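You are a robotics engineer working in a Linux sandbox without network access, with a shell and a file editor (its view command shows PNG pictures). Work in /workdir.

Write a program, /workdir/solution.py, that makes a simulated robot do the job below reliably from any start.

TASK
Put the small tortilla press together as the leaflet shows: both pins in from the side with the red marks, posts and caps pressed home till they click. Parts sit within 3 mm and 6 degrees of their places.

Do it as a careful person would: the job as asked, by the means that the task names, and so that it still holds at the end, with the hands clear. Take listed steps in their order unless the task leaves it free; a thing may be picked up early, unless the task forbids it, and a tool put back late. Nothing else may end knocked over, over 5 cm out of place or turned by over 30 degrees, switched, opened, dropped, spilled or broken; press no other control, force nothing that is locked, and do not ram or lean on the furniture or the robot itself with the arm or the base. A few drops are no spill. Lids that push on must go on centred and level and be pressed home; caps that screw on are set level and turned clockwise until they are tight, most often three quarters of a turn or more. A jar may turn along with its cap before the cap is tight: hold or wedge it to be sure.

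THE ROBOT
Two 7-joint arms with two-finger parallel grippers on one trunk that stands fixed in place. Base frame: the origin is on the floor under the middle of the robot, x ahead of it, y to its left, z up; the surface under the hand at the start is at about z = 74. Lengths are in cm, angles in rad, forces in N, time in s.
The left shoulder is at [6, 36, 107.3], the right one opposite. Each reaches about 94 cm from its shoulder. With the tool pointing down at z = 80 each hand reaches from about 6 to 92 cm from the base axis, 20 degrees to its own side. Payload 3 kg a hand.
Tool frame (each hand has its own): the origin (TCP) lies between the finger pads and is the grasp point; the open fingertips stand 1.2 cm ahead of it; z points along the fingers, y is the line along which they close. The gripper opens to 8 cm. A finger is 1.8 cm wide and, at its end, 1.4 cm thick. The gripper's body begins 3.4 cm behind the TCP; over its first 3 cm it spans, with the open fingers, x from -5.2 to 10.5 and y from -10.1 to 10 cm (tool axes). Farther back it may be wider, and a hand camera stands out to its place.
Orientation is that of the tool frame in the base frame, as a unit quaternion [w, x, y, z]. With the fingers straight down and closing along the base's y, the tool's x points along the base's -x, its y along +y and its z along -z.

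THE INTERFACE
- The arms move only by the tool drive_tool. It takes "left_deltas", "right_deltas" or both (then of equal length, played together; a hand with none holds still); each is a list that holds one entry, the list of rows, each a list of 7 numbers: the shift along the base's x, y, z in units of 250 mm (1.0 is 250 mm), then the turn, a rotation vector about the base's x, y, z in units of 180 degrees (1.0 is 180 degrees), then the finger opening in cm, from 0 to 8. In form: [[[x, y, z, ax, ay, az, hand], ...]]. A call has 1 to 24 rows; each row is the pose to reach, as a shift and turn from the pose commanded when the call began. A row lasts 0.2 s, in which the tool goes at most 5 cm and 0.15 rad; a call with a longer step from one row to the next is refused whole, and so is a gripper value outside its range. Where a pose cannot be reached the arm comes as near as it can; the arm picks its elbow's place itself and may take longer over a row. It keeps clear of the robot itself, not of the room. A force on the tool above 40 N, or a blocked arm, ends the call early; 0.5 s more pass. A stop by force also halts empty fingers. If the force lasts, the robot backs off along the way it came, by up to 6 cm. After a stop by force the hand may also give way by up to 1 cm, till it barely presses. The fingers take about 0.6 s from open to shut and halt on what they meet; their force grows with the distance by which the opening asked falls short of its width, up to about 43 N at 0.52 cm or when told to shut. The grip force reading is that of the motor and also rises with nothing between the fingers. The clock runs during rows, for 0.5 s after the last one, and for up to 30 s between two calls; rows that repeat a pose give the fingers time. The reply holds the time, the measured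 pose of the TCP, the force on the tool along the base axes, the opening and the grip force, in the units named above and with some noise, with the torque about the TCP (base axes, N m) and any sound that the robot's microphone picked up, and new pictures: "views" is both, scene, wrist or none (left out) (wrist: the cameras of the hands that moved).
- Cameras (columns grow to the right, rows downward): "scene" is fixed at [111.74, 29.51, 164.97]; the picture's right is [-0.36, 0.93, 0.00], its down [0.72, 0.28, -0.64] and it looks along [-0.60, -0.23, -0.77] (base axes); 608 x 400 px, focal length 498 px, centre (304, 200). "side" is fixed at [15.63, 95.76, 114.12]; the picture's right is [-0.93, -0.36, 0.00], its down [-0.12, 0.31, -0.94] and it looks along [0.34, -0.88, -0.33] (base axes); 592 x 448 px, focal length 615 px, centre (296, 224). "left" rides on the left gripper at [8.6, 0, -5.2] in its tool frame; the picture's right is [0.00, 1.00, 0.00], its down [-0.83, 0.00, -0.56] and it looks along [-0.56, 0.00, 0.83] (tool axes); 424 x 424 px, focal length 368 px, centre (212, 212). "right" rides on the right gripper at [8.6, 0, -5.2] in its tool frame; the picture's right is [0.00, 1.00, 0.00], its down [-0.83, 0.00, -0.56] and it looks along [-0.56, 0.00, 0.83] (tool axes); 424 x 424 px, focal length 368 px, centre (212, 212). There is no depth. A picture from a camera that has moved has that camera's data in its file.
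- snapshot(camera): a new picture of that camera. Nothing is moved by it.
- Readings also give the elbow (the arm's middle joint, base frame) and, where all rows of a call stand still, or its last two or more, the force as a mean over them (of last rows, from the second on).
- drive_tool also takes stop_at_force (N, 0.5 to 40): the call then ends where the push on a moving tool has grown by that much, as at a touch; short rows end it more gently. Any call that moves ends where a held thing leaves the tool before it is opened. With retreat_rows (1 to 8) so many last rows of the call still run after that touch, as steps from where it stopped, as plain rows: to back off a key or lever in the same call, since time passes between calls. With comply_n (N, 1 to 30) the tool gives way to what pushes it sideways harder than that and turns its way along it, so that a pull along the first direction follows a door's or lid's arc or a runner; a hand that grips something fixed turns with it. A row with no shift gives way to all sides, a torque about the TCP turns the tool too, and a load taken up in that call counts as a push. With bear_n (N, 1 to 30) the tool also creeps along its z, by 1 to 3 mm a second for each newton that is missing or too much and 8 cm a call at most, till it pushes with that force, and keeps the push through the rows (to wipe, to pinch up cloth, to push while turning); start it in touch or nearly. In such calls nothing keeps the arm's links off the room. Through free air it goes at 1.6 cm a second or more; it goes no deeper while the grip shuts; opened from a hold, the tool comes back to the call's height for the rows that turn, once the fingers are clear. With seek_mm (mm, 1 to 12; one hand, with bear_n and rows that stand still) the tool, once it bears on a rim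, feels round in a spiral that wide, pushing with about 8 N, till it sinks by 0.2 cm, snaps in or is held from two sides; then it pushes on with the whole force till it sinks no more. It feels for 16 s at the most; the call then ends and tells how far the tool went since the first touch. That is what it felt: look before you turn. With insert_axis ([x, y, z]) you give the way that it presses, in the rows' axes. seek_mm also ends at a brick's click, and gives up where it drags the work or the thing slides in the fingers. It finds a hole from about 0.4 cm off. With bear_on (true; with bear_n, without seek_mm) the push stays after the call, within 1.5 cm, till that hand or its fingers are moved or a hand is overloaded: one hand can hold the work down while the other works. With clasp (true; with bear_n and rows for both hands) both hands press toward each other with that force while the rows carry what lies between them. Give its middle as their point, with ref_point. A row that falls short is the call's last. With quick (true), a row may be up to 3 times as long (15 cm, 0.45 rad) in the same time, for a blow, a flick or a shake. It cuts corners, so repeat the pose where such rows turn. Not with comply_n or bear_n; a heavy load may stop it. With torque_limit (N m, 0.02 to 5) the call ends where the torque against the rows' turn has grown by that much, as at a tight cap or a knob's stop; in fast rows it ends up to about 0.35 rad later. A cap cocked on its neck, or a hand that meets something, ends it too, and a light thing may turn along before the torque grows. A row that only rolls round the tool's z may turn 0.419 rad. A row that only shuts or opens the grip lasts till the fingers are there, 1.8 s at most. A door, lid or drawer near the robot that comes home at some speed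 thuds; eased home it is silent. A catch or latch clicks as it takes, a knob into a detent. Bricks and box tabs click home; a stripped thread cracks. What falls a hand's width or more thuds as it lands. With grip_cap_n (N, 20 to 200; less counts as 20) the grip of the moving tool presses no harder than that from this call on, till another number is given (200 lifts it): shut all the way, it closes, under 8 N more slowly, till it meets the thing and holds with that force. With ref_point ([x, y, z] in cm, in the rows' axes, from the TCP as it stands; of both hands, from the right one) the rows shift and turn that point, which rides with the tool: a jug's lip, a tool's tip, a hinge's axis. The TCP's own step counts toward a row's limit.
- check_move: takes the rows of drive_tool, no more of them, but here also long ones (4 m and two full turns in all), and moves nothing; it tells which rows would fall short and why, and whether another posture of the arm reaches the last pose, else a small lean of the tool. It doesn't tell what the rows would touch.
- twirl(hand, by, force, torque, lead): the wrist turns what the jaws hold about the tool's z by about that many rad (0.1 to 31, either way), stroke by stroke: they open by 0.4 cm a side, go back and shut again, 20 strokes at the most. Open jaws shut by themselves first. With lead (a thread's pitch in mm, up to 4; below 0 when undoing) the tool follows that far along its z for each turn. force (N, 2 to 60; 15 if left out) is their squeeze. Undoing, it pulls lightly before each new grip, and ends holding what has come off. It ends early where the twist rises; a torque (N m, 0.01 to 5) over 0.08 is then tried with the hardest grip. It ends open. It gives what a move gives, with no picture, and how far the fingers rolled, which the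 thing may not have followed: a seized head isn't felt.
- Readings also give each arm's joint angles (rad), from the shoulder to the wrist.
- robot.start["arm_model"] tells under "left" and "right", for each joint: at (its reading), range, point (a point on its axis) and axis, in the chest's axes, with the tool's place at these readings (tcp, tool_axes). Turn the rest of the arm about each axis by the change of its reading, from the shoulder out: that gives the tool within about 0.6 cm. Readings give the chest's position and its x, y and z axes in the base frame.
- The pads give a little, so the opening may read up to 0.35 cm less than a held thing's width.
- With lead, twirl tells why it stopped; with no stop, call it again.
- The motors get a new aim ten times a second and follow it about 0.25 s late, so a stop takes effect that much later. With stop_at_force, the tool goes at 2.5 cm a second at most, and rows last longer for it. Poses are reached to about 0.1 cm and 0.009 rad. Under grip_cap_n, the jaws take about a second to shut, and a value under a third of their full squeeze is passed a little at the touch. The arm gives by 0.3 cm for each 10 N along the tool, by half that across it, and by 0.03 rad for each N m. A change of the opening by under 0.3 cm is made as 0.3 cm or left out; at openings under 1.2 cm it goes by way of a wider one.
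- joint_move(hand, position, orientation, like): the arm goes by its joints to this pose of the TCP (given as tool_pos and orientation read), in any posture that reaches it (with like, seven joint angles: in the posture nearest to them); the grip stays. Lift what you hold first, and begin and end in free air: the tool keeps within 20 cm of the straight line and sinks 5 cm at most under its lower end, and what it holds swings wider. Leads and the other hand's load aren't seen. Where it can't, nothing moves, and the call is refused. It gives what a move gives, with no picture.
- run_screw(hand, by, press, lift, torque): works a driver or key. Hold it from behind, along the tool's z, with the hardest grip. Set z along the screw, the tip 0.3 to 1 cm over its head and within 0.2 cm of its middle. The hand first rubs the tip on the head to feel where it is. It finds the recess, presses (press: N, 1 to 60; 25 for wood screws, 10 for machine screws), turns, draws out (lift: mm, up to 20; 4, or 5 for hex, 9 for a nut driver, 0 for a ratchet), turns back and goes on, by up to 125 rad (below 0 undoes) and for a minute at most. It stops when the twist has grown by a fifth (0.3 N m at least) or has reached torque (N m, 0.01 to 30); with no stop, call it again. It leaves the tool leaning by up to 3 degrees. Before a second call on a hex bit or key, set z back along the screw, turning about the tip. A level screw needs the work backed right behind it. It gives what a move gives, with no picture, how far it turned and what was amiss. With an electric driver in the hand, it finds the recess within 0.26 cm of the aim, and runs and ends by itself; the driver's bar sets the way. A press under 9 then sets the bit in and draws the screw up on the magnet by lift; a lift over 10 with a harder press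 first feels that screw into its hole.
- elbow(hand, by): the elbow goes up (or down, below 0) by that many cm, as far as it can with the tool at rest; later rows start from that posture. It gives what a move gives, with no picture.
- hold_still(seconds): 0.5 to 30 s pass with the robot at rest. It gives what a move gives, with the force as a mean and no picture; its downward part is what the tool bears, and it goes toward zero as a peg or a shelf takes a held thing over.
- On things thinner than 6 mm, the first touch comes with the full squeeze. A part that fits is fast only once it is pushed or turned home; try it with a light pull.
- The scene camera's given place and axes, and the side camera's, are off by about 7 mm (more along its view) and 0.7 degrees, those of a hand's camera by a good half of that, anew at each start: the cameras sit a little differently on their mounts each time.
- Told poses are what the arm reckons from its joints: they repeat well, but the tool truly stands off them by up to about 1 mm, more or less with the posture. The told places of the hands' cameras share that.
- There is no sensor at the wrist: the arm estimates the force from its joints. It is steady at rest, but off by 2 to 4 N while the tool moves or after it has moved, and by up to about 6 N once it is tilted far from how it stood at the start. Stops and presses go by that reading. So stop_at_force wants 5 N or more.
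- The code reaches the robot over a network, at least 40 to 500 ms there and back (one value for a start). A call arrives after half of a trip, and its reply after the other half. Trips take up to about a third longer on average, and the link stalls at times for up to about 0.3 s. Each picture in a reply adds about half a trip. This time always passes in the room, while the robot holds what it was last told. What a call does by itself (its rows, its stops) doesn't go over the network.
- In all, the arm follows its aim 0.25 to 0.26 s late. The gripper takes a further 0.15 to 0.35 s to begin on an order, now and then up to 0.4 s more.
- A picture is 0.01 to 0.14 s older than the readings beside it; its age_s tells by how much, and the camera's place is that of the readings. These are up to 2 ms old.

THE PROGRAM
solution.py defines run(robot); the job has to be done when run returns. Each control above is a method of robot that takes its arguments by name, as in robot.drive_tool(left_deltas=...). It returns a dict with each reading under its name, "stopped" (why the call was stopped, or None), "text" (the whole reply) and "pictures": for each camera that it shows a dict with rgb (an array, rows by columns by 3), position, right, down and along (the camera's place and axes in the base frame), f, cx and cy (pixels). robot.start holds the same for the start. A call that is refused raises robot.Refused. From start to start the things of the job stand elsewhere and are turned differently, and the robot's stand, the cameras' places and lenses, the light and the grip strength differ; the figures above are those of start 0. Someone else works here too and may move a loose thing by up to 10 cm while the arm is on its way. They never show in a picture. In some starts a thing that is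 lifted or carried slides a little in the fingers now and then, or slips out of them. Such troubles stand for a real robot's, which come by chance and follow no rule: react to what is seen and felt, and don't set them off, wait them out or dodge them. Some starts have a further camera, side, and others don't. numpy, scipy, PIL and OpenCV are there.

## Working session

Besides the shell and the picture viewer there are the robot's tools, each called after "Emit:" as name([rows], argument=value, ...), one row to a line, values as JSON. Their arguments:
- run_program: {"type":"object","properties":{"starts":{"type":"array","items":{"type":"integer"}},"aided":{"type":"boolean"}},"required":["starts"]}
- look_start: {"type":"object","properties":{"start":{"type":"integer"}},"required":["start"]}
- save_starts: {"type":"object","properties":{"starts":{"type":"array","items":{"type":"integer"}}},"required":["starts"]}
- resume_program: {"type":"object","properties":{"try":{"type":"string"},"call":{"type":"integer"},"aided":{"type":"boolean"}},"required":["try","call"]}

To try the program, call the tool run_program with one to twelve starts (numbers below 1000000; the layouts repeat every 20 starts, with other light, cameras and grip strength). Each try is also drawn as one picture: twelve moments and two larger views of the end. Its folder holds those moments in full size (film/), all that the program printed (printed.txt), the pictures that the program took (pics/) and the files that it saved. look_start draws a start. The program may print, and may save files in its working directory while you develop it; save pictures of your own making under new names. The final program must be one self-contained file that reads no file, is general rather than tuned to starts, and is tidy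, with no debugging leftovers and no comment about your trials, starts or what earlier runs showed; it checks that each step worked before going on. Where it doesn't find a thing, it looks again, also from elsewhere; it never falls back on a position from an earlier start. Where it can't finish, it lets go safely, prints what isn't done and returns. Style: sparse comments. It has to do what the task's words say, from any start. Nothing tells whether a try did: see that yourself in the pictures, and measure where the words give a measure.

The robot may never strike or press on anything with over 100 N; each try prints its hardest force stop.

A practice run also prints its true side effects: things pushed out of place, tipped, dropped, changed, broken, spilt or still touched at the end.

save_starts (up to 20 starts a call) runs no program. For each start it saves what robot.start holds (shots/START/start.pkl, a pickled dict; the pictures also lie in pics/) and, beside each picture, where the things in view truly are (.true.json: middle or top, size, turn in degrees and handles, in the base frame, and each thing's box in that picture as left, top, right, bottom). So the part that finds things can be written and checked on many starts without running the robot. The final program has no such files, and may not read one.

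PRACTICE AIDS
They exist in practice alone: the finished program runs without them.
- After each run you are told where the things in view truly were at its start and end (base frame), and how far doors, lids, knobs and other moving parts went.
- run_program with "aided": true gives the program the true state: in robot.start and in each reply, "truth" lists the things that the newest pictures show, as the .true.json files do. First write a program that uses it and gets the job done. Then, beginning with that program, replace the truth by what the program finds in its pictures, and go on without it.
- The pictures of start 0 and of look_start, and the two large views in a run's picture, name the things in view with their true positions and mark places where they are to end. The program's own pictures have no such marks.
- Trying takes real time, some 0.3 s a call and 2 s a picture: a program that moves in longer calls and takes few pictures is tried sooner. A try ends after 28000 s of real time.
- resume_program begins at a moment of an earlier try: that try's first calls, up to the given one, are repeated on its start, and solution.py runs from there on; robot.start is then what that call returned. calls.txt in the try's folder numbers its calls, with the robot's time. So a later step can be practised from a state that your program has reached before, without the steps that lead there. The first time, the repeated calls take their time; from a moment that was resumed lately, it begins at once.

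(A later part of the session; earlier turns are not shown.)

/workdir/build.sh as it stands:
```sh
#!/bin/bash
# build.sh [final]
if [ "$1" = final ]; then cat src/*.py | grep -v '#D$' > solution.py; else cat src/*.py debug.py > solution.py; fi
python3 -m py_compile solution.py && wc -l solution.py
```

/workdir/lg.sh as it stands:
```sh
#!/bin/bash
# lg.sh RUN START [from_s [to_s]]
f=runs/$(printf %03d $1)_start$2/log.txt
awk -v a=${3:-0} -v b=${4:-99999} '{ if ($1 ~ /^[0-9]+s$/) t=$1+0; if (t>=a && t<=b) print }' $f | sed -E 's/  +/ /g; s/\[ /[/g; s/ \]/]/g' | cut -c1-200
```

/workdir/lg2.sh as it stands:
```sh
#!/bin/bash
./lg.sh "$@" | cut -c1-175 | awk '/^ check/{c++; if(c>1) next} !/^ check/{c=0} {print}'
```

```bash
cd /workdir && cat src/d_parts.py src/f_plans.py
```

```text
# ---------------------------------------------------------------- parts

ACROSS = turn('z', 90)


class Thing:
    """Something on the table. Its pose counts from its carrier: a hand, the base, or nothing."""
    # The attitudes in which it is expected, may lie after a fall, or may lean on something.
    rests, fallen, leans = [shift()], [], []
    # Poses that look the same but for the holes, and those holes.
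    twins, bores = [], []
    # How far its pose is in doubt on the table and in the fingers, and the score of a sure sighting.
    slack, wobble, sure = spread(2, 2, 0.08, 0.05, 0.05, 10), spread(0.4, 0.12, 0.4, 0.4, 4, 0.4), 0.5
    # Its middle, the point that has to fit, the distance to look from, and how far it can slide down in the fingers.
    middle, key, distance, sag = (0, 0, 0), (0, 0, 0), 24, 0.6
    # A site is where the tool may hold it: a frame, the width there, how far the TCP stays back, a cost.
    sites, rolls, sides = [], [shift()], ('left', 'right')
    pitches, gapes = (0, 15, -15, 30, -30), (1.8, 1.1, 0.6)
    # Spare sites only serve to lay it down anew, in one of its lays or at a tip from which it topples into that.
    spare_sites, lays, tips = [], [shift()], (0,)

    def __init__(self, name, shape):
        self.name, self.shape = name, shape
        self.carrier, self.local, self.lost, self.doubted = None, None, True, []
        self.taken_from, self.brought, self.misses = None, 0, 0

    @property
    def known(self):
        return not self.lost and getattr(self.carrier, 'known', True)

    @property
    def pose(self):
        return self.local if self.carrier is None else self.carrier.pose @ self.local

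    @property
    def centre(self):
        return place(self.pose, self.middle)

    @property
    def figure(self):
        return self.shape

    @property
    def radius(self):
        return norm(np.ptp(np.reshape(self.shape.bounds, (-1, 3)), axis=0)) / 2

    @property
    def rounds(self):
        """Its attitudes for a search: on the board, leaning, and on the table or the press."""
        lying = [self.grounded(T) for T in self.rests[:1] + self.fallen]
        return [self.rests + lying[1:], [self.grounded(T) for T in self.leans],
                [shift(z=z) @ T for z in (-BOARD_HEIGHT, 2.8, 4.75) for T in lying]]

    def body(self, pose=None):
        return solid(self.shape.bounds, self.pose if pose is None else pose)

    def rides_on(self, thing):
        return isinstance(thing, Base) and self.carrier is thing

    def put(self, pose, carrier=None):
        self.carrier, self.local, self.lost = carrier, pose if carrier is None else inv(carrier.pose) @ pose, False

    def lose(self):
        self.carrier, self.local, self.lost = None, self.pose, True

    def tidy(self, pose):
        """Of the poses that are the same for this thing, the one to work with."""
        return pose

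    def grounded(self, attitude):
        return shift(z=-lowest(self.body(attitude))) @ attitude

    def goals(self, mounted):
        """Where the hand may let go, in the base's frame: a cost, the pose, and the pose to come from."""
        return []

    def by_touch(self, grip):
        """Whether the fingers find their height for this grip by touch."""
        return False

    def grips(self, spare=False):
        """Ways to take it: a cost, its roll into line with the pads, the tool's pose on it, the width."""
        ways = itertools.product(self.sites + self.spare_sites * spare, (0, 180), self.pitches, self.rolls)
        for (site, width, back, cost), flip, pitch, roll in ways:
            grip = site @ turn('z', flip) @ turn('y', pitch) @ DOWN @ shift(z=-back)
            yield cost + abs(pitch) / 60 + norm(rotvec(roll)) * 1.5, roll, grip, width

    def releases(self, grip, width):
        """Ways to lay it on level ground from this grip: a cost, its pose as it is let go, and as it then lies."""
        options = []
        for lay, tip in itertools.product(self.lays, self.tips):
            release = self.grounded(turn('y', tip) @ lay)
            drop = max(0, 0.1 - lowest(hand_body(release @ grip, width + 1)))
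            if tilt(release @ grip) < 55 and drop < 3:
                cost = drop + tilt(release @ grip) / 90 + abs(tip) / 60
                options.append((cost, shift(z=drop) @ release, self.grounded(lay)))
        return cheapest(options)


class Leaflet(Thing):
    rests = [shift(z=0.1 - BOARD_HEIGHT) @ turn('y', LEAFLET_TILT)]


class Base(Thing):
    middle = key = (0, -0.8, 2.7)
    sites = [(shift(x, 9, 3.2) @ ACROSS, 2.0, 0, 0) for x in (-4, 4)]
    sites += [(shift(x, SOCKET_Y, 7), 2.92, 0, 1) for x in (-SOCKET_X, SOCKET_X)]
    pitches, sure, rounds = (0,), 0.45, None

    def __init__(self, parts):
        super().__init__('base', BASE)
        self.parts = parts

    @property
    def mounted(self):
        return [part for part in self.parts if part.carrier is self]

    @property
    def figure(self):
        return Assembly([(BASE, shift()), *((part.shape, part.local) for part in self.mounted)])

    @property
    def firm(self):
        """Its figure without the edges of the parts that have play."""
        members = self.figure.members
        return Assembly(*([m for m in members if (m[0] in (LID, LEVER)) == play] for play in (False, True)))


class Post(Thing):
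    middle, distance, sag, sure = (0, 0, 5), 20, 2.4, 0.6
    slack = spread(2, 2, 0.1, 0.5, 0.5, 10)
    fallen = [turn('y', 90), turn('x', 90)]
    leans = [turn(axis, degrees) for axis in 'xy' for degrees in (25, 50, 72, 108)]
    twins, bores = [shift(z=POST_HEIGHT) @ turn('x', 180)], [(x, 0, POST_HOLE) for x in (-0.85, 0.85)]
    sites = [(shift(z=6.7), 2.92, 0, 0), (shift(z=6.7), 2.92, 0.8, 0.4),
             (shift(z=7.3) @ ACROSS, 1.7, 0, 0.5), (shift(z=7.3) @ ACROSS, 1.7, 0.5, 0.7)]
    spare_sites = [(shift(z=z) @ spin @ turn('y', pitch), width, 0.6, 0)
                   for z, pitch in ((4, 90), (4, -90), (1.2, 180)) for spin, width in ((shift(), 2.92), (ACROSS, 1.7))]
    pitches = (0, 15, -15, 30, -30, 45, -45, 52, -52, 60, -60)
    lays = [shift()] + [turn(axis, degrees) for axis in 'xy' for degrees in (90, -90)]

    def goals(self, mounted):
        for x, flip in itertools.product((-SOCKET_X, SOCKET_X), (0, 180)):
            goal = shift(x, SOCKET_Y, SOCKET_FLOOR) @ turn('z', flip)
            if all(gap(goal, part.local) > 1 for part in mounted):
                yield 0, goal, shift(z=SOCKET_TOP - SOCKET_FLOOR + 2.4) @ goal


class Lid(Thing):
    middle, key, sag, seat, rise = (0, 1.5, 2), (0, 9.1, 1), 1.2, shift(0, -0.1, 2.8), 2.9
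    slack = spread(2, 2, 0.15, 0.5, 0.5, 10)
    leans = [turn(axis, degrees) for axis in 'xy' for degrees in (7, -7, 15, -15, 25, -25)]
    sites = [(shift(0, 0.57 + y, 3.3) @ ACROSS, 3.0, 0, abs(y) / 4) for y in (0, -2, 2)]

    def goals(self, mounted):
        yield 0, self.seat, shift(z=self.rise) @ self.seat


class Lever(Thing):
    middle, distance, sag, seat, rise = (0, 11.8, 0), 28, 1.2, shift(0, *PIVOT), 3.4
    rests = [shift(z=1.4) @ turn('y', roll) for roll in (0, -20, 20)]
    leans = [turn('x', degrees) for degrees in (7, -7, 14, -14, 22, -22)]
    twins, bores = [turn('y', 90)], [(-1.1, 0, 0), (1.1, 0, 0)]
    slack = spread(2, 2, 0.4, 4, 4, 10)
    sites = [(shift(0, 11.3 + y, 0) @ ACROSS, 2.2, back, abs(y) / 5 + back - 0.45)
             for y in (0, -3, 3, -6, 6) for back in (0.45, 0.8, 1.15)]
    spare_sites = [(shift(0, 20.5, 0) @ turn('y', roll) @ ACROSS, 2.0, 0.6, 0) for roll in (0, 70, -70, 110, -110)]
    spare_sites += [(shift(0, 11.3, 0) @ turn('y', roll) @ ACROSS, 2.2, 0.45, 0) for roll in (90, -90)]
    rolls = [turn('y', roll) for roll in (0, -10, 10, -20, 20, -30, 30)]
    lays, tips = [shift(), turn('y', 180)], (0, 35, -35)

    def tidy(self, pose):
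        return pose if pose[2, 2] > 0 else pose @ turn('y', 180)

    def goals(self, mounted):
        yield 0, self.seat, shift(z=self.rise) @ self.seat


class Round(Thing):
    rolls = [turn('x', roll) for roll in (0, -15, 15, -30, 30)]
    lays, distance = [turn('x', roll) for roll in range(0, 360, 30)], 18

    def __init__(self, name, shape, axis, face):
        super().__init__(name, shape)
        self.axis, self.face = axis, face

    def tidy(self, pose):
        return pose @ turn('x', -np.degrees(np.arctan2(pose[2, 1], pose[2, 2])))


class Pin(Round):
    rests, fallen = [shift(z=0.95)], [turn('y', 3.5)]
    leans = [turn('y', degrees) for degrees in (12, -6, 22, -15, -28)]
    slack, sure, sides = spread(2, 2, 0.12, 1.5, 1.5, 10), 0.4, ('right',)
    sites = [(shift(-0.55), 1.72, 0.5, 0), (shift(0), 1.72, 0.5, 0.4), (shift(-0.55), 1.72, 0.9, 0.6)]
    spare_sites = [(shift(x), 0.68, back, back + x / 5) for x in (2, 3.3, 4.6, 6) for back in (0.7, 0.95)]

    def __init__(self, name, shape, axis, face, through):
        super().__init__(name, shape, axis, face)
        self.length, self.through = shape.rods[1][2], through
        self.middle, self.key = (self.length / 2 - 1, 0, 0), (self.length, 0, 0)
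        self.seat = shift(face + 0.8, *axis) @ turn('z', 180)

    def goals(self, mounted):
        for short, roll in itertools.product((0.15, 1, 2, 2.7, 3.4, 4.2), (0, -15, 15)):
            seat = self.seat @ turn('x', roll)
            yield short / 10 + abs(roll) / 30, seat @ shift(-short), seat @ shift(-self.length - 0.4)


class Cap(Round):
    key, distance, sure = (0.73, 0, 0), 16, 0.5
    rests, fallen = [shift(z=1.05)], [turn('y', 90)]
    twins, bores = [shift(-0.1) @ turn('z', 180)], [key]
    slack, wobble = spread(2, 2, 0.2, 1.5, 1.5, 15), spread(0.4, 0.12, 0.4, 0.4, 1.5, 0.4)
    sites = [(shift(x), 1.7, 1.03, abs(x + 0.3)) for x in (-0.3, 0.1, -0.7)]
    spare_sites = [(turn('x', spin) @ turn('y', side * pitch), 1.7, back, back - 0.7) for spin in (0, 60, 120)
                   for pitch in (50, 72, 90, 108) for side in (1, -1) for back in (0.7, 1.5)]
    spare_sites += [(shift(y=y) @ ACROSS, 1.6, back, abs(y) + back - 0.5) for y in (0, -0.5, 0.5) for back in (0.5, 1.5)]
    pitches, gapes, tips, sides = (0,), (0.8,), (0, 28, -28), ('left',)

    def __init__(self, name, shape, pin):
        super().__init__(name, shape, pin.axis, pin.face)
        self.pin, self.seat = pin, shift(pin.face + 0.8 - pin.length + 0.25, *pin.axis)

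    def by_touch(self, grip):
        return abs(grip[0, 0]) > 0.99

    def goals(self, mounted):
        for roll in (0, -15, 15, -30, -34, -38):
            seat = self.seat @ turn('x', roll)
            yield abs(roll) / 60, seat @ shift(-0.15), shift(-2.3, 0, 1) @ seat


# ---------------------------------------------------------------- choosing grips and places

APPROACH = 3.5
Pickup = collections.namedtuple('Pickup', 'cost hand roll grip width gape')


def leeway(hand, poses, obstacles, opening):
    """The least clearance of the empty hand at these poses; far below 0 where the arm can't take them."""
    if max(map(hand.strain, poses)) >= 1:
        return -9.0
    return min(clearance(hand_body(T, opening), obstacles) for T in poses)


def pusher(side, x, axis, lean=0):
    """The pose, in the base's frame, of shut fingers that touch a pin's end or a cap at x, from that side."""
    edge = shift(x, axis[0], axis[1] - (0.15 if lean else 0.4)) @ turn('z', 90 + 90 * side)
    return edge @ turn('y', -lean) @ DOWN @ shift(0.9, 0, -1.2)


def slides(start, end):
    """Ways over level ground from one pose to another, with the turn last, first or halfway."""
    least = wrap(heading(end[:3, 0]) - heading(start[:3, 0]))
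    turns = [least, least - np.copysign(360, least)] if abs(least) > 120 else [least]
    spots = np.linspace(start[:3, 3], end[:3, 3], 7)
    for k, by in itertools.product((6, 0, 3), turns):
        turned = [moved(turn('z', yaw) @ start, spots[k]) for yaw in np.linspace(0, by, int(abs(by) / 10) + 2)]
        yield [moved(start, spot) for spot in spots[:k]] + turned + [moved(end, spot) for spot in spots[k + 1:]]


class Planner(Bench):
    def __init__(self, robot):
        super().__init__(robot)
        # After failures, chance varies the choice of grip.
        self.chance, self.whim = np.random.default_rng(0), 0.0

    def deliveries(self, hand, part, grip, width):
        """Ways to bring a part held like this to its place: a cost, the goal, and the pose to come from."""
        options, obstacles = [], self.obstacles(hand, [part], other=False)
        for cost, goal, hover in part.goals(self.base.mounted) if hand.side in part.sides else ():
            poses = [self.base.pose @ T @ grip for T in (goal, hover)]
            room = leeway(hand, poses, obstacles, width)
            if room > 0:
                cost += max(map(hand.strain, poses)) ** 2 + 1.5 * max(0, 0.3 - room)
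                options.append((cost + gap(self.base.pose @ goal, part.pose) / 50, goal, hover))
        return cheapest(options)

    def cluttered(self, T, width, gape):
        """Whether a wooden rest is in the way of fingers that shut at this pose."""
        x, y, z = place(inv(T), self.clutter).T
        sweep = (abs(y) > width / 2 + 0.2) & (abs(y) < (width + gape) / 2 + 1.45)
        return (sweep & (abs(x) < 1) & (z < 1.25 + min(self.whim, 0.25))).sum() > 1

    def pickups(self, part, pose, hands, spare=False):
        """Ways to take a part that lies at this pose, about the cheapest first."""
        options, obstacles = [], self.obstacles(hands[0], [part], other=False)
        for hand, (cost, roll, grip, width) in itertools.product(hands, part.grips(spare)):
            T = pose @ roll @ grip
            if not self.held(hand) and tilt(T) < 62 and hand.strain(T) < 1 and abs((pose @ grip)[2, 1]) < 0.6:
                far = max(0, -hand.sign * (T[1, 3] - self.base.centre[1])) / 40
                cost += hand.strain(T) ** 2 + far + tilt(T) / 90 + self.whim * self.chance.random()
                options.append((cost, hand, roll, grip, width))
        for cost, hand, roll, grip, width in cheapest(options):
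            way = [pose @ roll @ grip @ shift(z=-back) for back in (0, APPROACH / 2, APPROACH)]
            gapes = (gape for gape in part.gapes if part.by_touch(grip) or not self.cluttered(way[0], width, gape))
            gape = next((gape for gape in gapes if leeway(hand, way, obstacles, width + gape) > 0.02), None)
            if gape:
                yield Pickup(cost + (part.gapes[0] - gape) / 3, hand, roll, grip, width, gape)

    def choose_pickup(self, part, hands, pose=None, spare=False):
        """The best way to take the part and then to bring it to its place or, with a spare grip, to lay it down."""
        best, hands = None, [hand for hand in hands if spare or hand.side in part.sides]
        for pickup in self.pickups(part, part.pose if pose is None else pose, hands, spare) if hands else ():
            if best and pickup.cost > best.cost:
                break
            onward = (part.releases(pickup.grip, pickup.width) if spare
                      else self.deliveries(pickup.hand, part, pickup.grip, pickup.width))
            if onward and not (best and best.cost <= pickup.cost + onward[0][0]):
                best = pickup._replace(cost=pickup.cost + onward[0][0])
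        return best

    def free_spots(self, hand, part):
        """Free places on the board for the part in the hand: its pose as it is let go, and as it then lies."""
        grip, board = inv(part.local), self.floor
        taken = np.concatenate([self.obstacles(hand, other=False)[1:], *self.cradles])
        handy = place(board, [0, sum(h.sign for h in self.hands if h.side in part.sides) * 14, 0])
        for _, release, rest in part.releases(grip, hand.opening)[:3]:
            spots, middle = [], place(rest, part.middle) * [1, 1, 0]
            for x, y, yaw in itertools.product(range(-12, 13, 4), range(-36, 37, 4), range(0, 360, 45)):
                spot = board @ shift(x, y) @ turn('z', yaw) @ shift(*-middle)
                corners = place(spot @ rest, np.reshape(part.shape.bounds, (-1, 3)))
                strain = hand.strain(spot @ release @ grip)
                if self.over_board(corners).all() and strain < 0.8:
                    far = norm(place(spot, middle) - handy) / 25
                    spots.append((strain ** 2 + far + (0.3 + self.whim) * self.chance.random(), spot))
            clear = (spot for _, spot in cheapest(spots) if clearance(part.body(spot @ rest), taken) > 3
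                     and leeway(hand, [spot @ release @ grip], taken, hand.opening + 1) > 1)
            yield from ((spot @ release, spot @ rest) for spot in itertools.islice(clear, 60))

    def choose_spot(self, hand, part):
        """A free place from which the part can be taken the right way, or any free place, or where it came from."""
        spots = list(self.free_spots(hand, part)) or [(part.taken_from, part.taken_from)]
        local = part.local
        part.lose()
        spot = next((s for s in spots if self.choose_pickup(part, self.hands, s[1])), spots[0])
        part.put(hand.pose @ local, hand)
        return spot

    def awkwardness(self, base):
        """Below 1 where both hands have the room and the reach to work at the pins, with the base at this pose."""
        poses = [(self.left, shift(-6.6, *HINGE) @ turn('x', -34) @ DOWN @ shift(z=-1), 1.7),
                 (self.left, pusher(-1, -5, PIVOT), 0.1), (self.right, pusher(1, 4.6, PIVOT, 20), 0.1)]
        for pin in self.pins:
            poses += [(self.right, shift(x) @ pin.seat @ DOWN @ shift(z=-0.5), 1.7) for x in (3, pin.length + 1)]
        obstacles = np.concatenate([t.body() for t in (self.leaflet, self.lever) if t.known and t.carrier is None])
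        room = min(clearance(hand_body(base @ T, opening), obstacles) for _, T, opening in poses)
        strain = max(hand.strain(base @ T) for hand, T, _ in poses)
        return max(1.08 - room / 4, strain / 0.85, abs(wrap(heading(base[:3, 0]) + 90)) / 25)

    def base_places(self, others):
        """Better places on the board for a base that stands awkwardly, its red side to the right hand."""
        now, board, places = self.base.pose, self.floor, []
        limit, square = self.awkwardness(now), heading(-board[:3, 1])
        yaws = (square, square - 10, square + 10, heading(now[:3, 0])) if limit > 1 else ()
        for x, y, yaw in itertools.product(np.arange(-7, 7.1, 1.0), np.arange(-12, 12.1, 2.0), yaws):
            T = shift(*place(board, [x, y, 0])[:2], now[2, 3]) @ turn('z', yaw)
            bad = self.awkwardness(T)
            if bad < limit - 0.1 and clearance(self.base.body(T), others) > 1:
                cost = gap(T, now) / 10 + abs(wrap(yaw - square)) / 50 + bad ** 2 + 10 * max(0, bad - 0.88)
                places.append((cost, T))
        return [T for _, T in cheapest(places)[:25]]

    def choose_drag(self, hands):
        """A grip on the base and a way to slide and turn it to a better place, if there is one."""
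        now, gape = self.base.pose, 1.1
        others = self.obstacles(self.left, [self.base, *self.base.mounted], other=False)[1:]
        on_top = self.obstacles(self.left, [self.base, *self.posts], other=False)
        for T, hand in itertools.product(self.base_places(others), hands):
            for way in slides(now, T):
                if min(clearance(self.base.body(B), others) for B in way[1:]) < 0.4:
                    continue
                pickups = [Pickup(cost + max(hand.strain(B @ grip) for B in way), hand, roll, grip, width, gape)
                           for cost, roll, grip, width in self.base.grips()]
                for pickup in cheapest(pickups):
                    if (leeway(hand, [B @ pickup.grip for B in way], others, pickup.width + gape) > 0.02
                            and leeway(hand, [now @ pickup.grip], on_top, pickup.width + gape) > 0.02):
                        return pickup, way
        return None
```

```bash
cd /workdir && cat src/e_bench.py
```

```text
# ---------------------------------------------------------------- looking and moving among the things

class Bench:
    """What is known of the table, and the moves and looks that keep clear of the things on it."""

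    def __init__(self, robot):
        self.robot, self.log, self.level = robot, [robot.start], 74 + BOARD_HEIGHT
        self.left, self.right = self.hands = [Hand(robot, side, self.log) for side in ('left', 'right')]
        self.left.other, self.right.other = self.right, self.left
        self.board, self.leaflet = Thing('board', BOARD), Leaflet('leaflet', LEAFLET)
        self.lid, self.lever = Lid('lid', LID), Lever('lever', LEVER)
        self.posts = [Post('first post', POST), Post('second post', POST)]
        self.pins = [Pin('long pin', LONG_PIN, HINGE, 5.0, self.lid), Pin('short pin', SHORT_PIN, PIVOT, 2.97, self.lever)]
        self.caps = [Cap(pin.name + "'s cap", CAP, pin) for pin in self.pins]
        self.parts = [*self.posts, self.lid, self.pins[0], self.caps[0], self.lever, self.pins[1], self.caps[1]]
        self.base = Base(self.parts)
        self.things, self.surveyed = [self.leaflet, self.base, *self.parts], False
        self.cradles, self.clutter = [], np.zeros((0, 3))

    def held(self, hand):
        return next((part for part in self.parts if part.carrier is hand), None)

    def nearest_hand(self, point):
        free = [hand for hand in self.hands if not self.held(hand)]
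        return min(free, key=lambda hand: abs(norm(hand.shoulder - point) - 50))

    def obstacles(self, hand, ignore=(), other=True):
        solids = [solid([((0, -150, -10), (200, 150, 0))], shift(z=self.level))]
        solids += [solid([((-9, -9, -35), (9, 9, 12))], shift(*h.shoulder)) for h in self.hands]
        solids += [t.body() for t in self.things
                   if t.known and t not in ignore and t.carrier is not hand and (other or t.carrier is not hand.other)]
        if other:
            solids.append(hand_body(hand.other.pose, hand.other.opening))
        return np.concatenate(solids)

    def room(self, hand, T, obstacles):
        """The clearance of the hand and its load at this pose."""
        load, body = self.held(hand), hand_body(T, hand.opening)
        return clearance(np.concatenate([body, load.body(T @ load.local)]) if load else body, obstacles)

    def routes(self, hand, goal):
        """The routes to the goal that keep clear, lowest first; they may be tight only straight over their ends."""
        start, obstacles = hand.pose, self.obstacles(hand)
        ends = [(T, self.room(hand, T, obstacles) - 0.1) for T in (start, goal)]
        limit = max(1.0, hand.strain(start) + 0.05, hand.strain(goal) + 0.05)
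        routes, backs = {(): (0, [goal])}, (0, -4, -8, 4) if self.held(hand) else (0, 8, -8, 16)
        for back, height in itertools.product(backs, (7, 9, 11, 13, 15, 18, 22, 30, 38)):
            a, b = raised(start, self.level + height), raised(goal, self.level + height)
            routes.setdefault((back, a[2, 3], b[2, 3]), (height + abs(back), [a, shift(-back) @ a, shift(-back) @ b, b, goal]))
        for _, route in cheapest(routes.values()):
            for T in hand.path(route, 1.5, 0.08):
                need = min(1.5, *(room + 0.3 * norm((T - end)[:2, 3]) + 0.03 * angle(T, end) for end, room in ends))
                if hand.strain(T) > limit or self.room(hand, T, obstacles) < need:
                    break
            else:
                yield route

    def travel(self, hand, goal, opening=None, tries=5):
        """Takes the hand to the goal by a clear route; tells whether there is one. Fingers shut early and open late."""
        opening = hand.asked if opening is None or self.held(hand) else opening
        for route in itertools.islice(self.routes(hand, goal), tries):
            reachable, ends_well = hand.check(route)
            if reachable:
                hand.asked = min(hand.asked, opening)
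                arrived = hand.move(*route, step=2.0 if self.held(hand) else 4.5)
                self.check_hold(hand)
                if self.log[-1]['stopped']:
                    raise Trouble(f'the {hand.side} hand was stopped on its way')
                if arrived and opening > hand.asked:
                    hand.grip(opening)
                return arrived
            if not ends_well:
                break
        return False

    def reach_together(self, goals):
        """Whether the arms can take these poses, one for each hand, at the same time."""
        paths = [hand.path([goal], 100, 1.2) for hand, goal in zip(self.hands, goals)]
        count, rows = max(map(len, paths)), {}
        for hand, poses in zip(self.hands, paths):
            rows.update(hand.rows(poses + poses[-1:] * (count - len(poses)), hand.pose))
        return f' {count} (row' not in self.robot.check_move(**rows)['text']

    def go(self, hand, goal, opening=None):
        if not self.travel(hand, goal, opening, 30):
            raise Trouble(f'the {hand.side} hand has no clear way')

    def park(self, hand):
        """Takes the hand to its rest, if need be back by way of the places that it has looked from."""
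        while gap(hand.pose, hand.rest) > 3 and not self.travel(hand, hand.rest, tries=30):
            if not hand.lookouts:
                raise Trouble(f'the {hand.side} hand has no clear way back')
            T = hand.lookouts.pop()
            if self.room(hand, T, self.obstacles(hand)) > 1.5:
                self.travel(hand, T)
        hand.lookouts.clear()
        if hand.wound:
            with contextlib.suppress(self.robot.Refused):
                hand.unwind()

    def check_hold(self, hand):
        part = self.held(hand)
        if part and hand.empty:
            part.lose()
            raise Trouble(f'the {part.name} slipped out of the {hand.side} hand')

    def look(self, hand):
        hand.drive([hand.pose], views='wrist')
        note('LOOK', hand, None)  #D
        hand.lookouts.append(hand.pose)
        self.check_hold(hand)
        return View(hand, self.log[-1], self.things)

    def overview(self, nudge=0.0):
        views = []
        for hand, ys in ((self.left, (46, 21)), (self.right, (-3, -28))):
            for y in ys:
                if self.travel(hand, shift(45 + nudge, y + nudge, 118 - abs(nudge)) @ turn('y', 20) @ DOWN, 8.0):
                    views.append(self.look(hand))
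            self.park(hand)
        return views

    def study(self, hand, subjects, point, distance, leans=(-25, -5, 12, 28), count=2):
        """Pictures from the places that tell best where the subjects are at this point."""
        obstacles, options = self.obstacles(hand), []
        for yaw, lean, extra in itertools.product(range(-180, 180, 30), leans, (0, 7, 15)):
            T = aimed(point, yaw, lean, distance + extra)
            crossed = (hand.sign * (place(T, ARM) - place(hand.other.pose, ARM))[:, 1] < -2).any()
            if not crossed and hand.strain(T) < 0.8 and self.room(hand, T, obstacles) > 2:
                eye = Eye(hand, T, self.things)
                options.append((T, 0.05 * np.array([eye.information(thing, point) for thing in subjects])))
        known, views = np.diag(1 / spread(0.3, 0.3, 0.3, 2, 2, 2) ** 2), []

        def doubt(option):
            errors = np.sqrt(np.trace(inv(known + option[1])[:, :3, :3], axis1=1, axis2=2))
            return errors.sum() * (1 + angle(hand.pose, option[0]) / 900 + 0.2 * hand.strain(option[0]))

        for _ in range(count + 14):
            if options and len(views) < count:
                options.sort(key=doubt)
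                T, information = options.pop(0)
                if self.travel(hand, T):
                    views.append(self.look(hand))
                    known = known + information
                    options = [o for o in options if angle(o[0], T) > 35]
        note('study', subjects[0], None, len(views), len(options), *np.sqrt(np.diag(inv(known)[0])[:3]) if views else ())  #D
        if not views:
            raise Trouble(f'the {hand.side} hand gets no view of the {subjects[0].name}')
        return views

    def judge(self, thing, pose, views, reaches, slack=None):
        """Fits the thing from this pose; returns how well edges and colours agree, and the pose."""
        slack, figure = thing.slack if slack is None else slack, thing.figure
        pose, edges = fit(figure, pose, views, slack, reaches, thing, pivot=shift(*place(pose, thing.middle)))
        pose = thing.tidy(pose)
        distant = min(gap(view.camera, pose @ shift(*thing.middle)) for view in views) > thing.distance + 9
        colours = colour_match(figure.spots, pose, views, thing, 0.1)
        if thing not in self.parts:
            colours *= colour_match(figure.beside, pose, views, thing, 0.4)
        elif distant and pose[2, 3] < self.level + 2:
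            colours *= colour_match(figure.beside, pose, views, thing, 0.4, self.over_board)
        return edges * colours, pose

    def face(self, thing, views):
        """Of the poses that look alike, takes the one whose holes show."""
        def evidence(pose):
            marks = [view.contrast(pose, np.array(bore, float), thing) for view in views for bore in thing.bores]
            return sum(min(mark, 0.5) - 0.2 for mark in marks if mark is not None)

        poses = [thing.pose, *(thing.tidy(thing.pose @ twin) for twin in thing.twins)]
        note('face', thing, None, *map(evidence, poses)) if thing.twins else None  #D
        thing.put(max(poses, key=evidence), thing.carrier)

    def refit(self, thing, views, slack=None):
        """Updates a thing's pose; tells whether it is there, in the last view too."""
        score, pose = best(self.judge(thing, thing.pose, views, reaches, slack) for reaches in (FINE, WIDE))
        last = fit(thing.figure, pose, views[-1:], spread(0.05, 0.05, 0.05, 0.3, 0.3, 0.3), FINE, thing)[1]
        note('refit', thing, pose, score, last)  #D
        if min(score, last) < 0.6 * thing.sure:
            return False
        thing.put(pose, thing.carrier)
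        return True

    def plausible(self, thing, pose, views):
        """Near 1 for a pose that is in view, rests on something, cuts into nothing and wasn't ruled out before."""
        spots = place(pose, np.vstack([points for _, points in thing.figure.spots]))
        seen = np.any([view.sees(spots, thing) for view in views], 0).mean()
        doubts = sum(norm(place(pose, thing.middle) - spot) < 1.5 for spot in thing.doubted)
        if thing in self.parts:
            table, board = ((-200, -200, -20), (200, 200, -BOARD_HEIGHT)), ((*-BOARD_HALF, -20), (*BOARD_HALF, 0))
            ground = [solid([table, board], self.floor)]
            others = [t.body() for t in self.things if t.known and t is not thing]
            doubts += 2 * (clearance(solid(thing.shape.cores, pose), np.concatenate(others)) < -0.4)
            doubts += 2 * (abs(clearance(thing.body(pose), np.concatenate(ground + others))) > 0.8)
        return min(1, seen / 0.6) * 0.6 ** doubts

    def find(self, thing, views, low, high, rounds=None, guesses=(), cell=0.2, yaws=(0, 360), least=0.15):
        """Searches the views between these corners, in rounds of ever rarer attitudes; tells whether it is found."""
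        plan, found = Plan(views, low, high, thing, cell), []

        def weigh(guess, prior, check=True):
            score, pose = best(self.judge(thing, guess, views, reaches) for reaches in (NARROW, WIDE))
            score *= prior * (0.6 + 0.6 * evenness(thing.figure, pose, views, thing))
            return score * (self.plausible(thing, pose, views) if check else 1), pose, prior, check

        def area(rest):
            return thing not in self.parts or self.over_board(plan.points, 0) ^ (lowest(thing.body(rest)) < -0.6)

        found += [weigh(guess, 1, False) for guess in guesses]
        for k, rests in enumerate(rounds or [thing.rests]):
            guesses = [T for rest in rests for T in plan.search(thing.figure, rest, self.level, area(rest), yaws)]
            found += [weigh(guess, 0.85 ** k) for guess in guesses]
            _, pose, *terms = best(found)
            found += [weigh(shift(*step) @ pose, *terms) for step in 0.2 * np.vstack([np.eye(3), -np.eye(3)])]
            score, pose = best(found)[:2]
            if score > thing.sure:
                break
        note('find', thing, pose, score, max([f[0] for f in found if gap(f[1], pose) > 1 or angle(f[1], pose) > 20] + [0]), len(found))  #D
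        if score > least:
            thing.put(pose)
        return score > least

    @property
    def floor(self):
        """The frame of the board's top."""
        return moved(self.board.pose, [*self.board.centre[:2], self.level])

    def over_board(self, points, margin=1.5):
        return (abs(place(inv(self.floor), points)[..., :2]) < BOARD_HALF - margin).all(-1)

    def on_board(self, margin):
        corners = place(self.board.pose, BOARD.fixed[:, :3])
        return corners.min(0) - margin, corners.max(0) + margin

    def search(self, thing):
        """Looks for a thing round its last place, then all over the table."""
        if thing.local is not None:
            goals = thing.goals(self.base.mounted) if self.base.known else ()
            guesses = [thing.pose, *(self.base.pose @ goal for _, goal, _ in itertools.islice(goals, 4))]
            near, reach = np.r_[thing.centre[:2], self.level], 13 + thing.radius
            hand = self.nearest_hand(near)
            self.park(hand.other)
            thing.put(shift(z=self.level - lowest(thing.body())) @ thing.pose)
            try:
                views = self.study(hand, [thing], near, 22 + reach, (-28, -15))
            finally:
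                thing.lose()
            if self.find(thing, views, near - reach, near + reach, thing.rounds, guesses, least=0.75 * thing.sure):
                return
        for nudge in (0, 6):
            if self.find(thing, self.overview(nudge), *self.on_board(14), thing.rounds, least=0.5 * thing.sure):
                return
        raise Trouble(f'the {thing.name} is nowhere to be seen')

    def find_setting(self, views):
        """Finds the board, and the leaflet behind it."""
        rough = {'cell': 0.5, 'yaws': (-20, 20), 'least': 0.05}
        return (self.find(self.board, views, (15, -60), (105, 80), **rough)
                and self.find(self.leaflet, views, self.board.centre + [12, -60, 0], (115, 80), **rough))

    def survey(self):
        """Finds the board, the leaflet and the base, calibrates both cameras on the base, then finds the parts."""
        for nudge in (0, 6, -5):
            views = self.overview(nudge)
            if self.find_setting(views) and self.find(self.base, views, *self.on_board(8), least=0.1):
                break
        else:
            raise Trouble('the board, the leaflet or the base is nowhere to be seen')
        self.level = np.mean([self.calibrate(hand) for hand in self.hands])
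        self.find_setting(views)
        for part in (self.lid, self.lever, *self.posts, *self.pins, *self.caps):
            self.find(part, views, *self.on_board(9))
        if all(cap.known for cap in self.caps):
            self.caps[1].local, self.caps[0].local = sorted((cap.local for cap in self.caps), key=lambda T: T[0, 3])
        self.cradles = [part.body() for part in (self.lever, *self.pins, *self.caps) if part.known]
        self.surveyed = True

    def calibrate(self, hand):
        self.park(hand.other)
        for attempt in range(3):
            views = []
            for yaw, lean, opening in ((0, -25, 6), (-45, -5, 4), (-90, 0, 4), (45, -5, 2)):
                if self.travel(hand, aimed(self.base.centre, yaw * hand.sign, lean, 28 + attempt), opening):
                    views.append(self.look(hand))
            pose, score = calibrate(hand, views, self.base) if len(views) > 2 else (None, 0)
            note('calibrate', self.base, pose, score, len(views), *(inv(CAMERA) @ hand.mount)[:3, 3])  #D
            if score > 0.5:
                self.base.put(pose)
                return pose[2, 3]
            hand.mount = CAMERA
            self.search(self.base)
        raise Trouble(f'the {hand.side} camera could not be calibrated')

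    def neighbours(self, thing):
        """The loose parts that lie close by the thing, the nearest first."""
        loose = [part for part in self.parts if part.known and part.carrier is None and part is not thing]
        return [part for room, part in cheapest((clearance(p.body(), thing.body()), p) for p in loose) if room < 4]

    def spot_clutter(self, thing, views):
        """Notes the points round the thing where every view shows wood that no known thing accounts for."""
        steps = np.linspace(-1, 1, 100) * (thing.radius + 4)
        points = np.vstack([grid(steps, steps, z) for z in (0.4, 0.75)]) + [*thing.centre[:2], self.level]
        seen, bare = False, False
        for view in views:
            rays = points - view.camera[:3, 3]
            behind = points + rays * (self.level - points[:, 2:]) / rays[:, 2:]
            free = cv2.erode(view.sees(behind).reshape(-1, len(steps)).astype(np.uint8), None).ravel() > 0
            seen, bare = seen | free, bare | (view.sees(points) & (view.colour('wood', points) < 0.6))
        self.clutter = points[self.over_board(points) & seen & ~bare]

    def examine(self, hand, thing):
        """A close look at a loose thing; where it isn't at its place, it is searched for."""
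        self.park(hand.other)
        views, near, reach = self.study(hand, [thing], thing.centre, thing.distance), thing.centre, 4 + thing.radius
        if self.find(thing, views, near - reach, near + reach, thing.rounds, [thing.pose], least=0.65 * thing.sure):
            self.face(thing, views)
            for other in self.neighbours(thing):
                self.refit(other, views)
            self.spot_clutter(thing, views)
            return views if norm(thing.centre - near) < 2.5 else None
        thing.doubted.append(near)
        self.search(thing)
        return None

    def see_base(self, views):
        """Keeps the base's pose up to date; it takes clear signs to shift it far."""
        base, pivot = self.base, shift(*self.base.centre)
        near = fit(base.firm, base.pose, views, spread(0.02, 0.02, 0.01, 0.01, 0.01, 0.1), FINE, base, pivot=pivot)
        far = fit(base.firm, base.pose, views, base.slack, WIDE, base, pivot=pivot)
        pose, score = far if far[1] > near[1] + 0.05 else near
        note('see', base, pose, near[1], far[1], gap(near[0], far[0]))  #D
        if score < 0.35:
            base.lose()
            raise Trouble('the base is not seen at its place')
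        base.put(pose)
```

```bash
cd /workdir && python3 resume.py 34 39 750
```

```text
1956 solution.py
try 034_start39 call 383 time 746.7
```

Emit:
resume_program(try="034_start39", call=383, aided=true)

```text
start 39: the program ran to its end; ended at 922 s after 112 calls; force stops 0; side effects: none; picture: runs/035_start39/film.png
truly, at the start (base frame, cm): press base middle [45.6, 15.3, 77.7], turned -88.0 degrees; press lid middle [43.4, 44.7, 76.9], turned 14.0 degrees; press lever middle [46.7, -23.3, 76.3], turned 178.0 degrees; long hinge pin middle [43.1, -15.6, 76.2], turned 178.0 degrees; short lever pin middle [36.0, -17.0, 76.2], turned 178.0 degrees; press post middle [31.5, 25.0, 79.2], turned -92.0 degrees; press post middle [30.6, -3.0, 79.2], turned -92.0 degrees; pin cap middle [44.8, 29.6, 76.4], turned -2.0 degrees; pin cap middle [37.8, 29.8, 76.4], turned -2.0 degrees; tortilla press leaflet middle [71.8, 15.6, 87.3], turned -89.0 degrees; grey work board middle [42.1, 10.6, 75.1], turned -92.0 degrees
truly, at the end (base frame, cm): press base middle [40.4, 10.8, 77.7], turned -89.0 degrees; press lid middle [42.7, 10.9, 79.7], turned -89.0 degrees; press lever middle [43.2, 10.8, 82.6], turned -89.0 degrees; long hinge pin middle [50.3, 10.9, 79.0], turned -179.0 degrees; short lever pin middle [31.5, 10.5, 82.6], turned -178.0 degrees; press post middle [31.4, 12.7, 80.3], turned -88.0 degrees; press post middle [31.5, 8.5, 80.3], turned -89.0 degrees; pin cap middle [50.1, 17.1, 79.0], turned 1.0 degrees; pin cap middle [31.4, 14.7, 82.6], turned 2.0 degrees
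missing []
```

```bash
cd /workdir && ./lg2.sh 35 39 | tail -30; ./build.sh; cp -r src old/src_035
```

```text
766s held short pin @[31.73 1.32 82.73] 91 0.60 54 [0.11 0.01 0.03 | -0.0 -0.6 0.3] ERR [0.02 -0.08 0.04] tilt 90
766s goal short pin [3.92 -9.80 7.40 | 0.0 0.0 180.0] 
773s probe short pin 0 0.00 0.00 1.20 0.60 -0.40 -0.80 
783s pin in short pin 0.00 -0.00 -0.03 
793s home short pin True -0.02 0 
807s study short pin's cap 2 47 0.02 0.02 0.03 
807s find short pin's cap @[37.85 29.92 76.43] -93 0.56 0.51 23 ERR [0.05 0.12 0.03] tilt 90
807s face short pin's cap 0 -0.20 
807s take short pin's cap left 0.89 1.47 1.70 0.80 
814s refit short pin's cap @[37.84 29.89 76.42] -93 0.64 0.75 ERR [0.04 0.09 0.02] tilt 90
822s cap touch short pin's cap True 0.95 0.20 
824s gripped short pin's cap 1.66 1.70 
 check right fall short: row 7, 8 (row 7: the arm would meet the other arm; short by 8.8 cm and 0.0 rad; another posture of the arm reaches the
839s study short pin's cap 2 3 0.05 0.07 0.06 
844s see base @[40.42 10.84 77.97] -88 0.60 0.61 0.03 ERR [0.02 0.04 0.07] tilt 0
844s held short pin's cap @[31.25 16.98 83.65] -88 0.57 54 [0.05 -0.05 0.04 | 0.0 -0.5 -0.2] ERR [0.05 0.08 0.05] tilt 90
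844s goal short pin's cap [-4.23 -9.80 7.40 | -15.0 0.0 0.0] 
857s home short pin True 0.05 22 
866s cap on short pin's cap 0.00 0.00 0.87 
880s press short pin's cap True 18.16 5 
885s head short pin's cap [5.85 -9.73 7.93] 
901s study lid 2 65 0.02 0.02 0.02 
901s see base @[40.47 10.84 77.97] -89 0.65 0.65 0.01 ERR [0.07 0.04 0.07] tilt 0
901s refit lid @[42.65 10.94 80.11] -89 0.62 0.65 ERR [-0.02 0.04 0.13] tilt 0
901s aside lid -0.04 
911s study lever 2 66 0.03 0.02 0.03 
911s see base @[40.42 10.84 77.96] -88 0.69 0.70 0.03 ERR [0.02 0.04 0.06] tilt 0
911s refit lever @[43.23 10.89 82.64] -89 0.73 0.74 ERR [0.03 0.09 0.04] tilt 0
911s aside lever 0.02 
>> missing []
1956 solution.py
```

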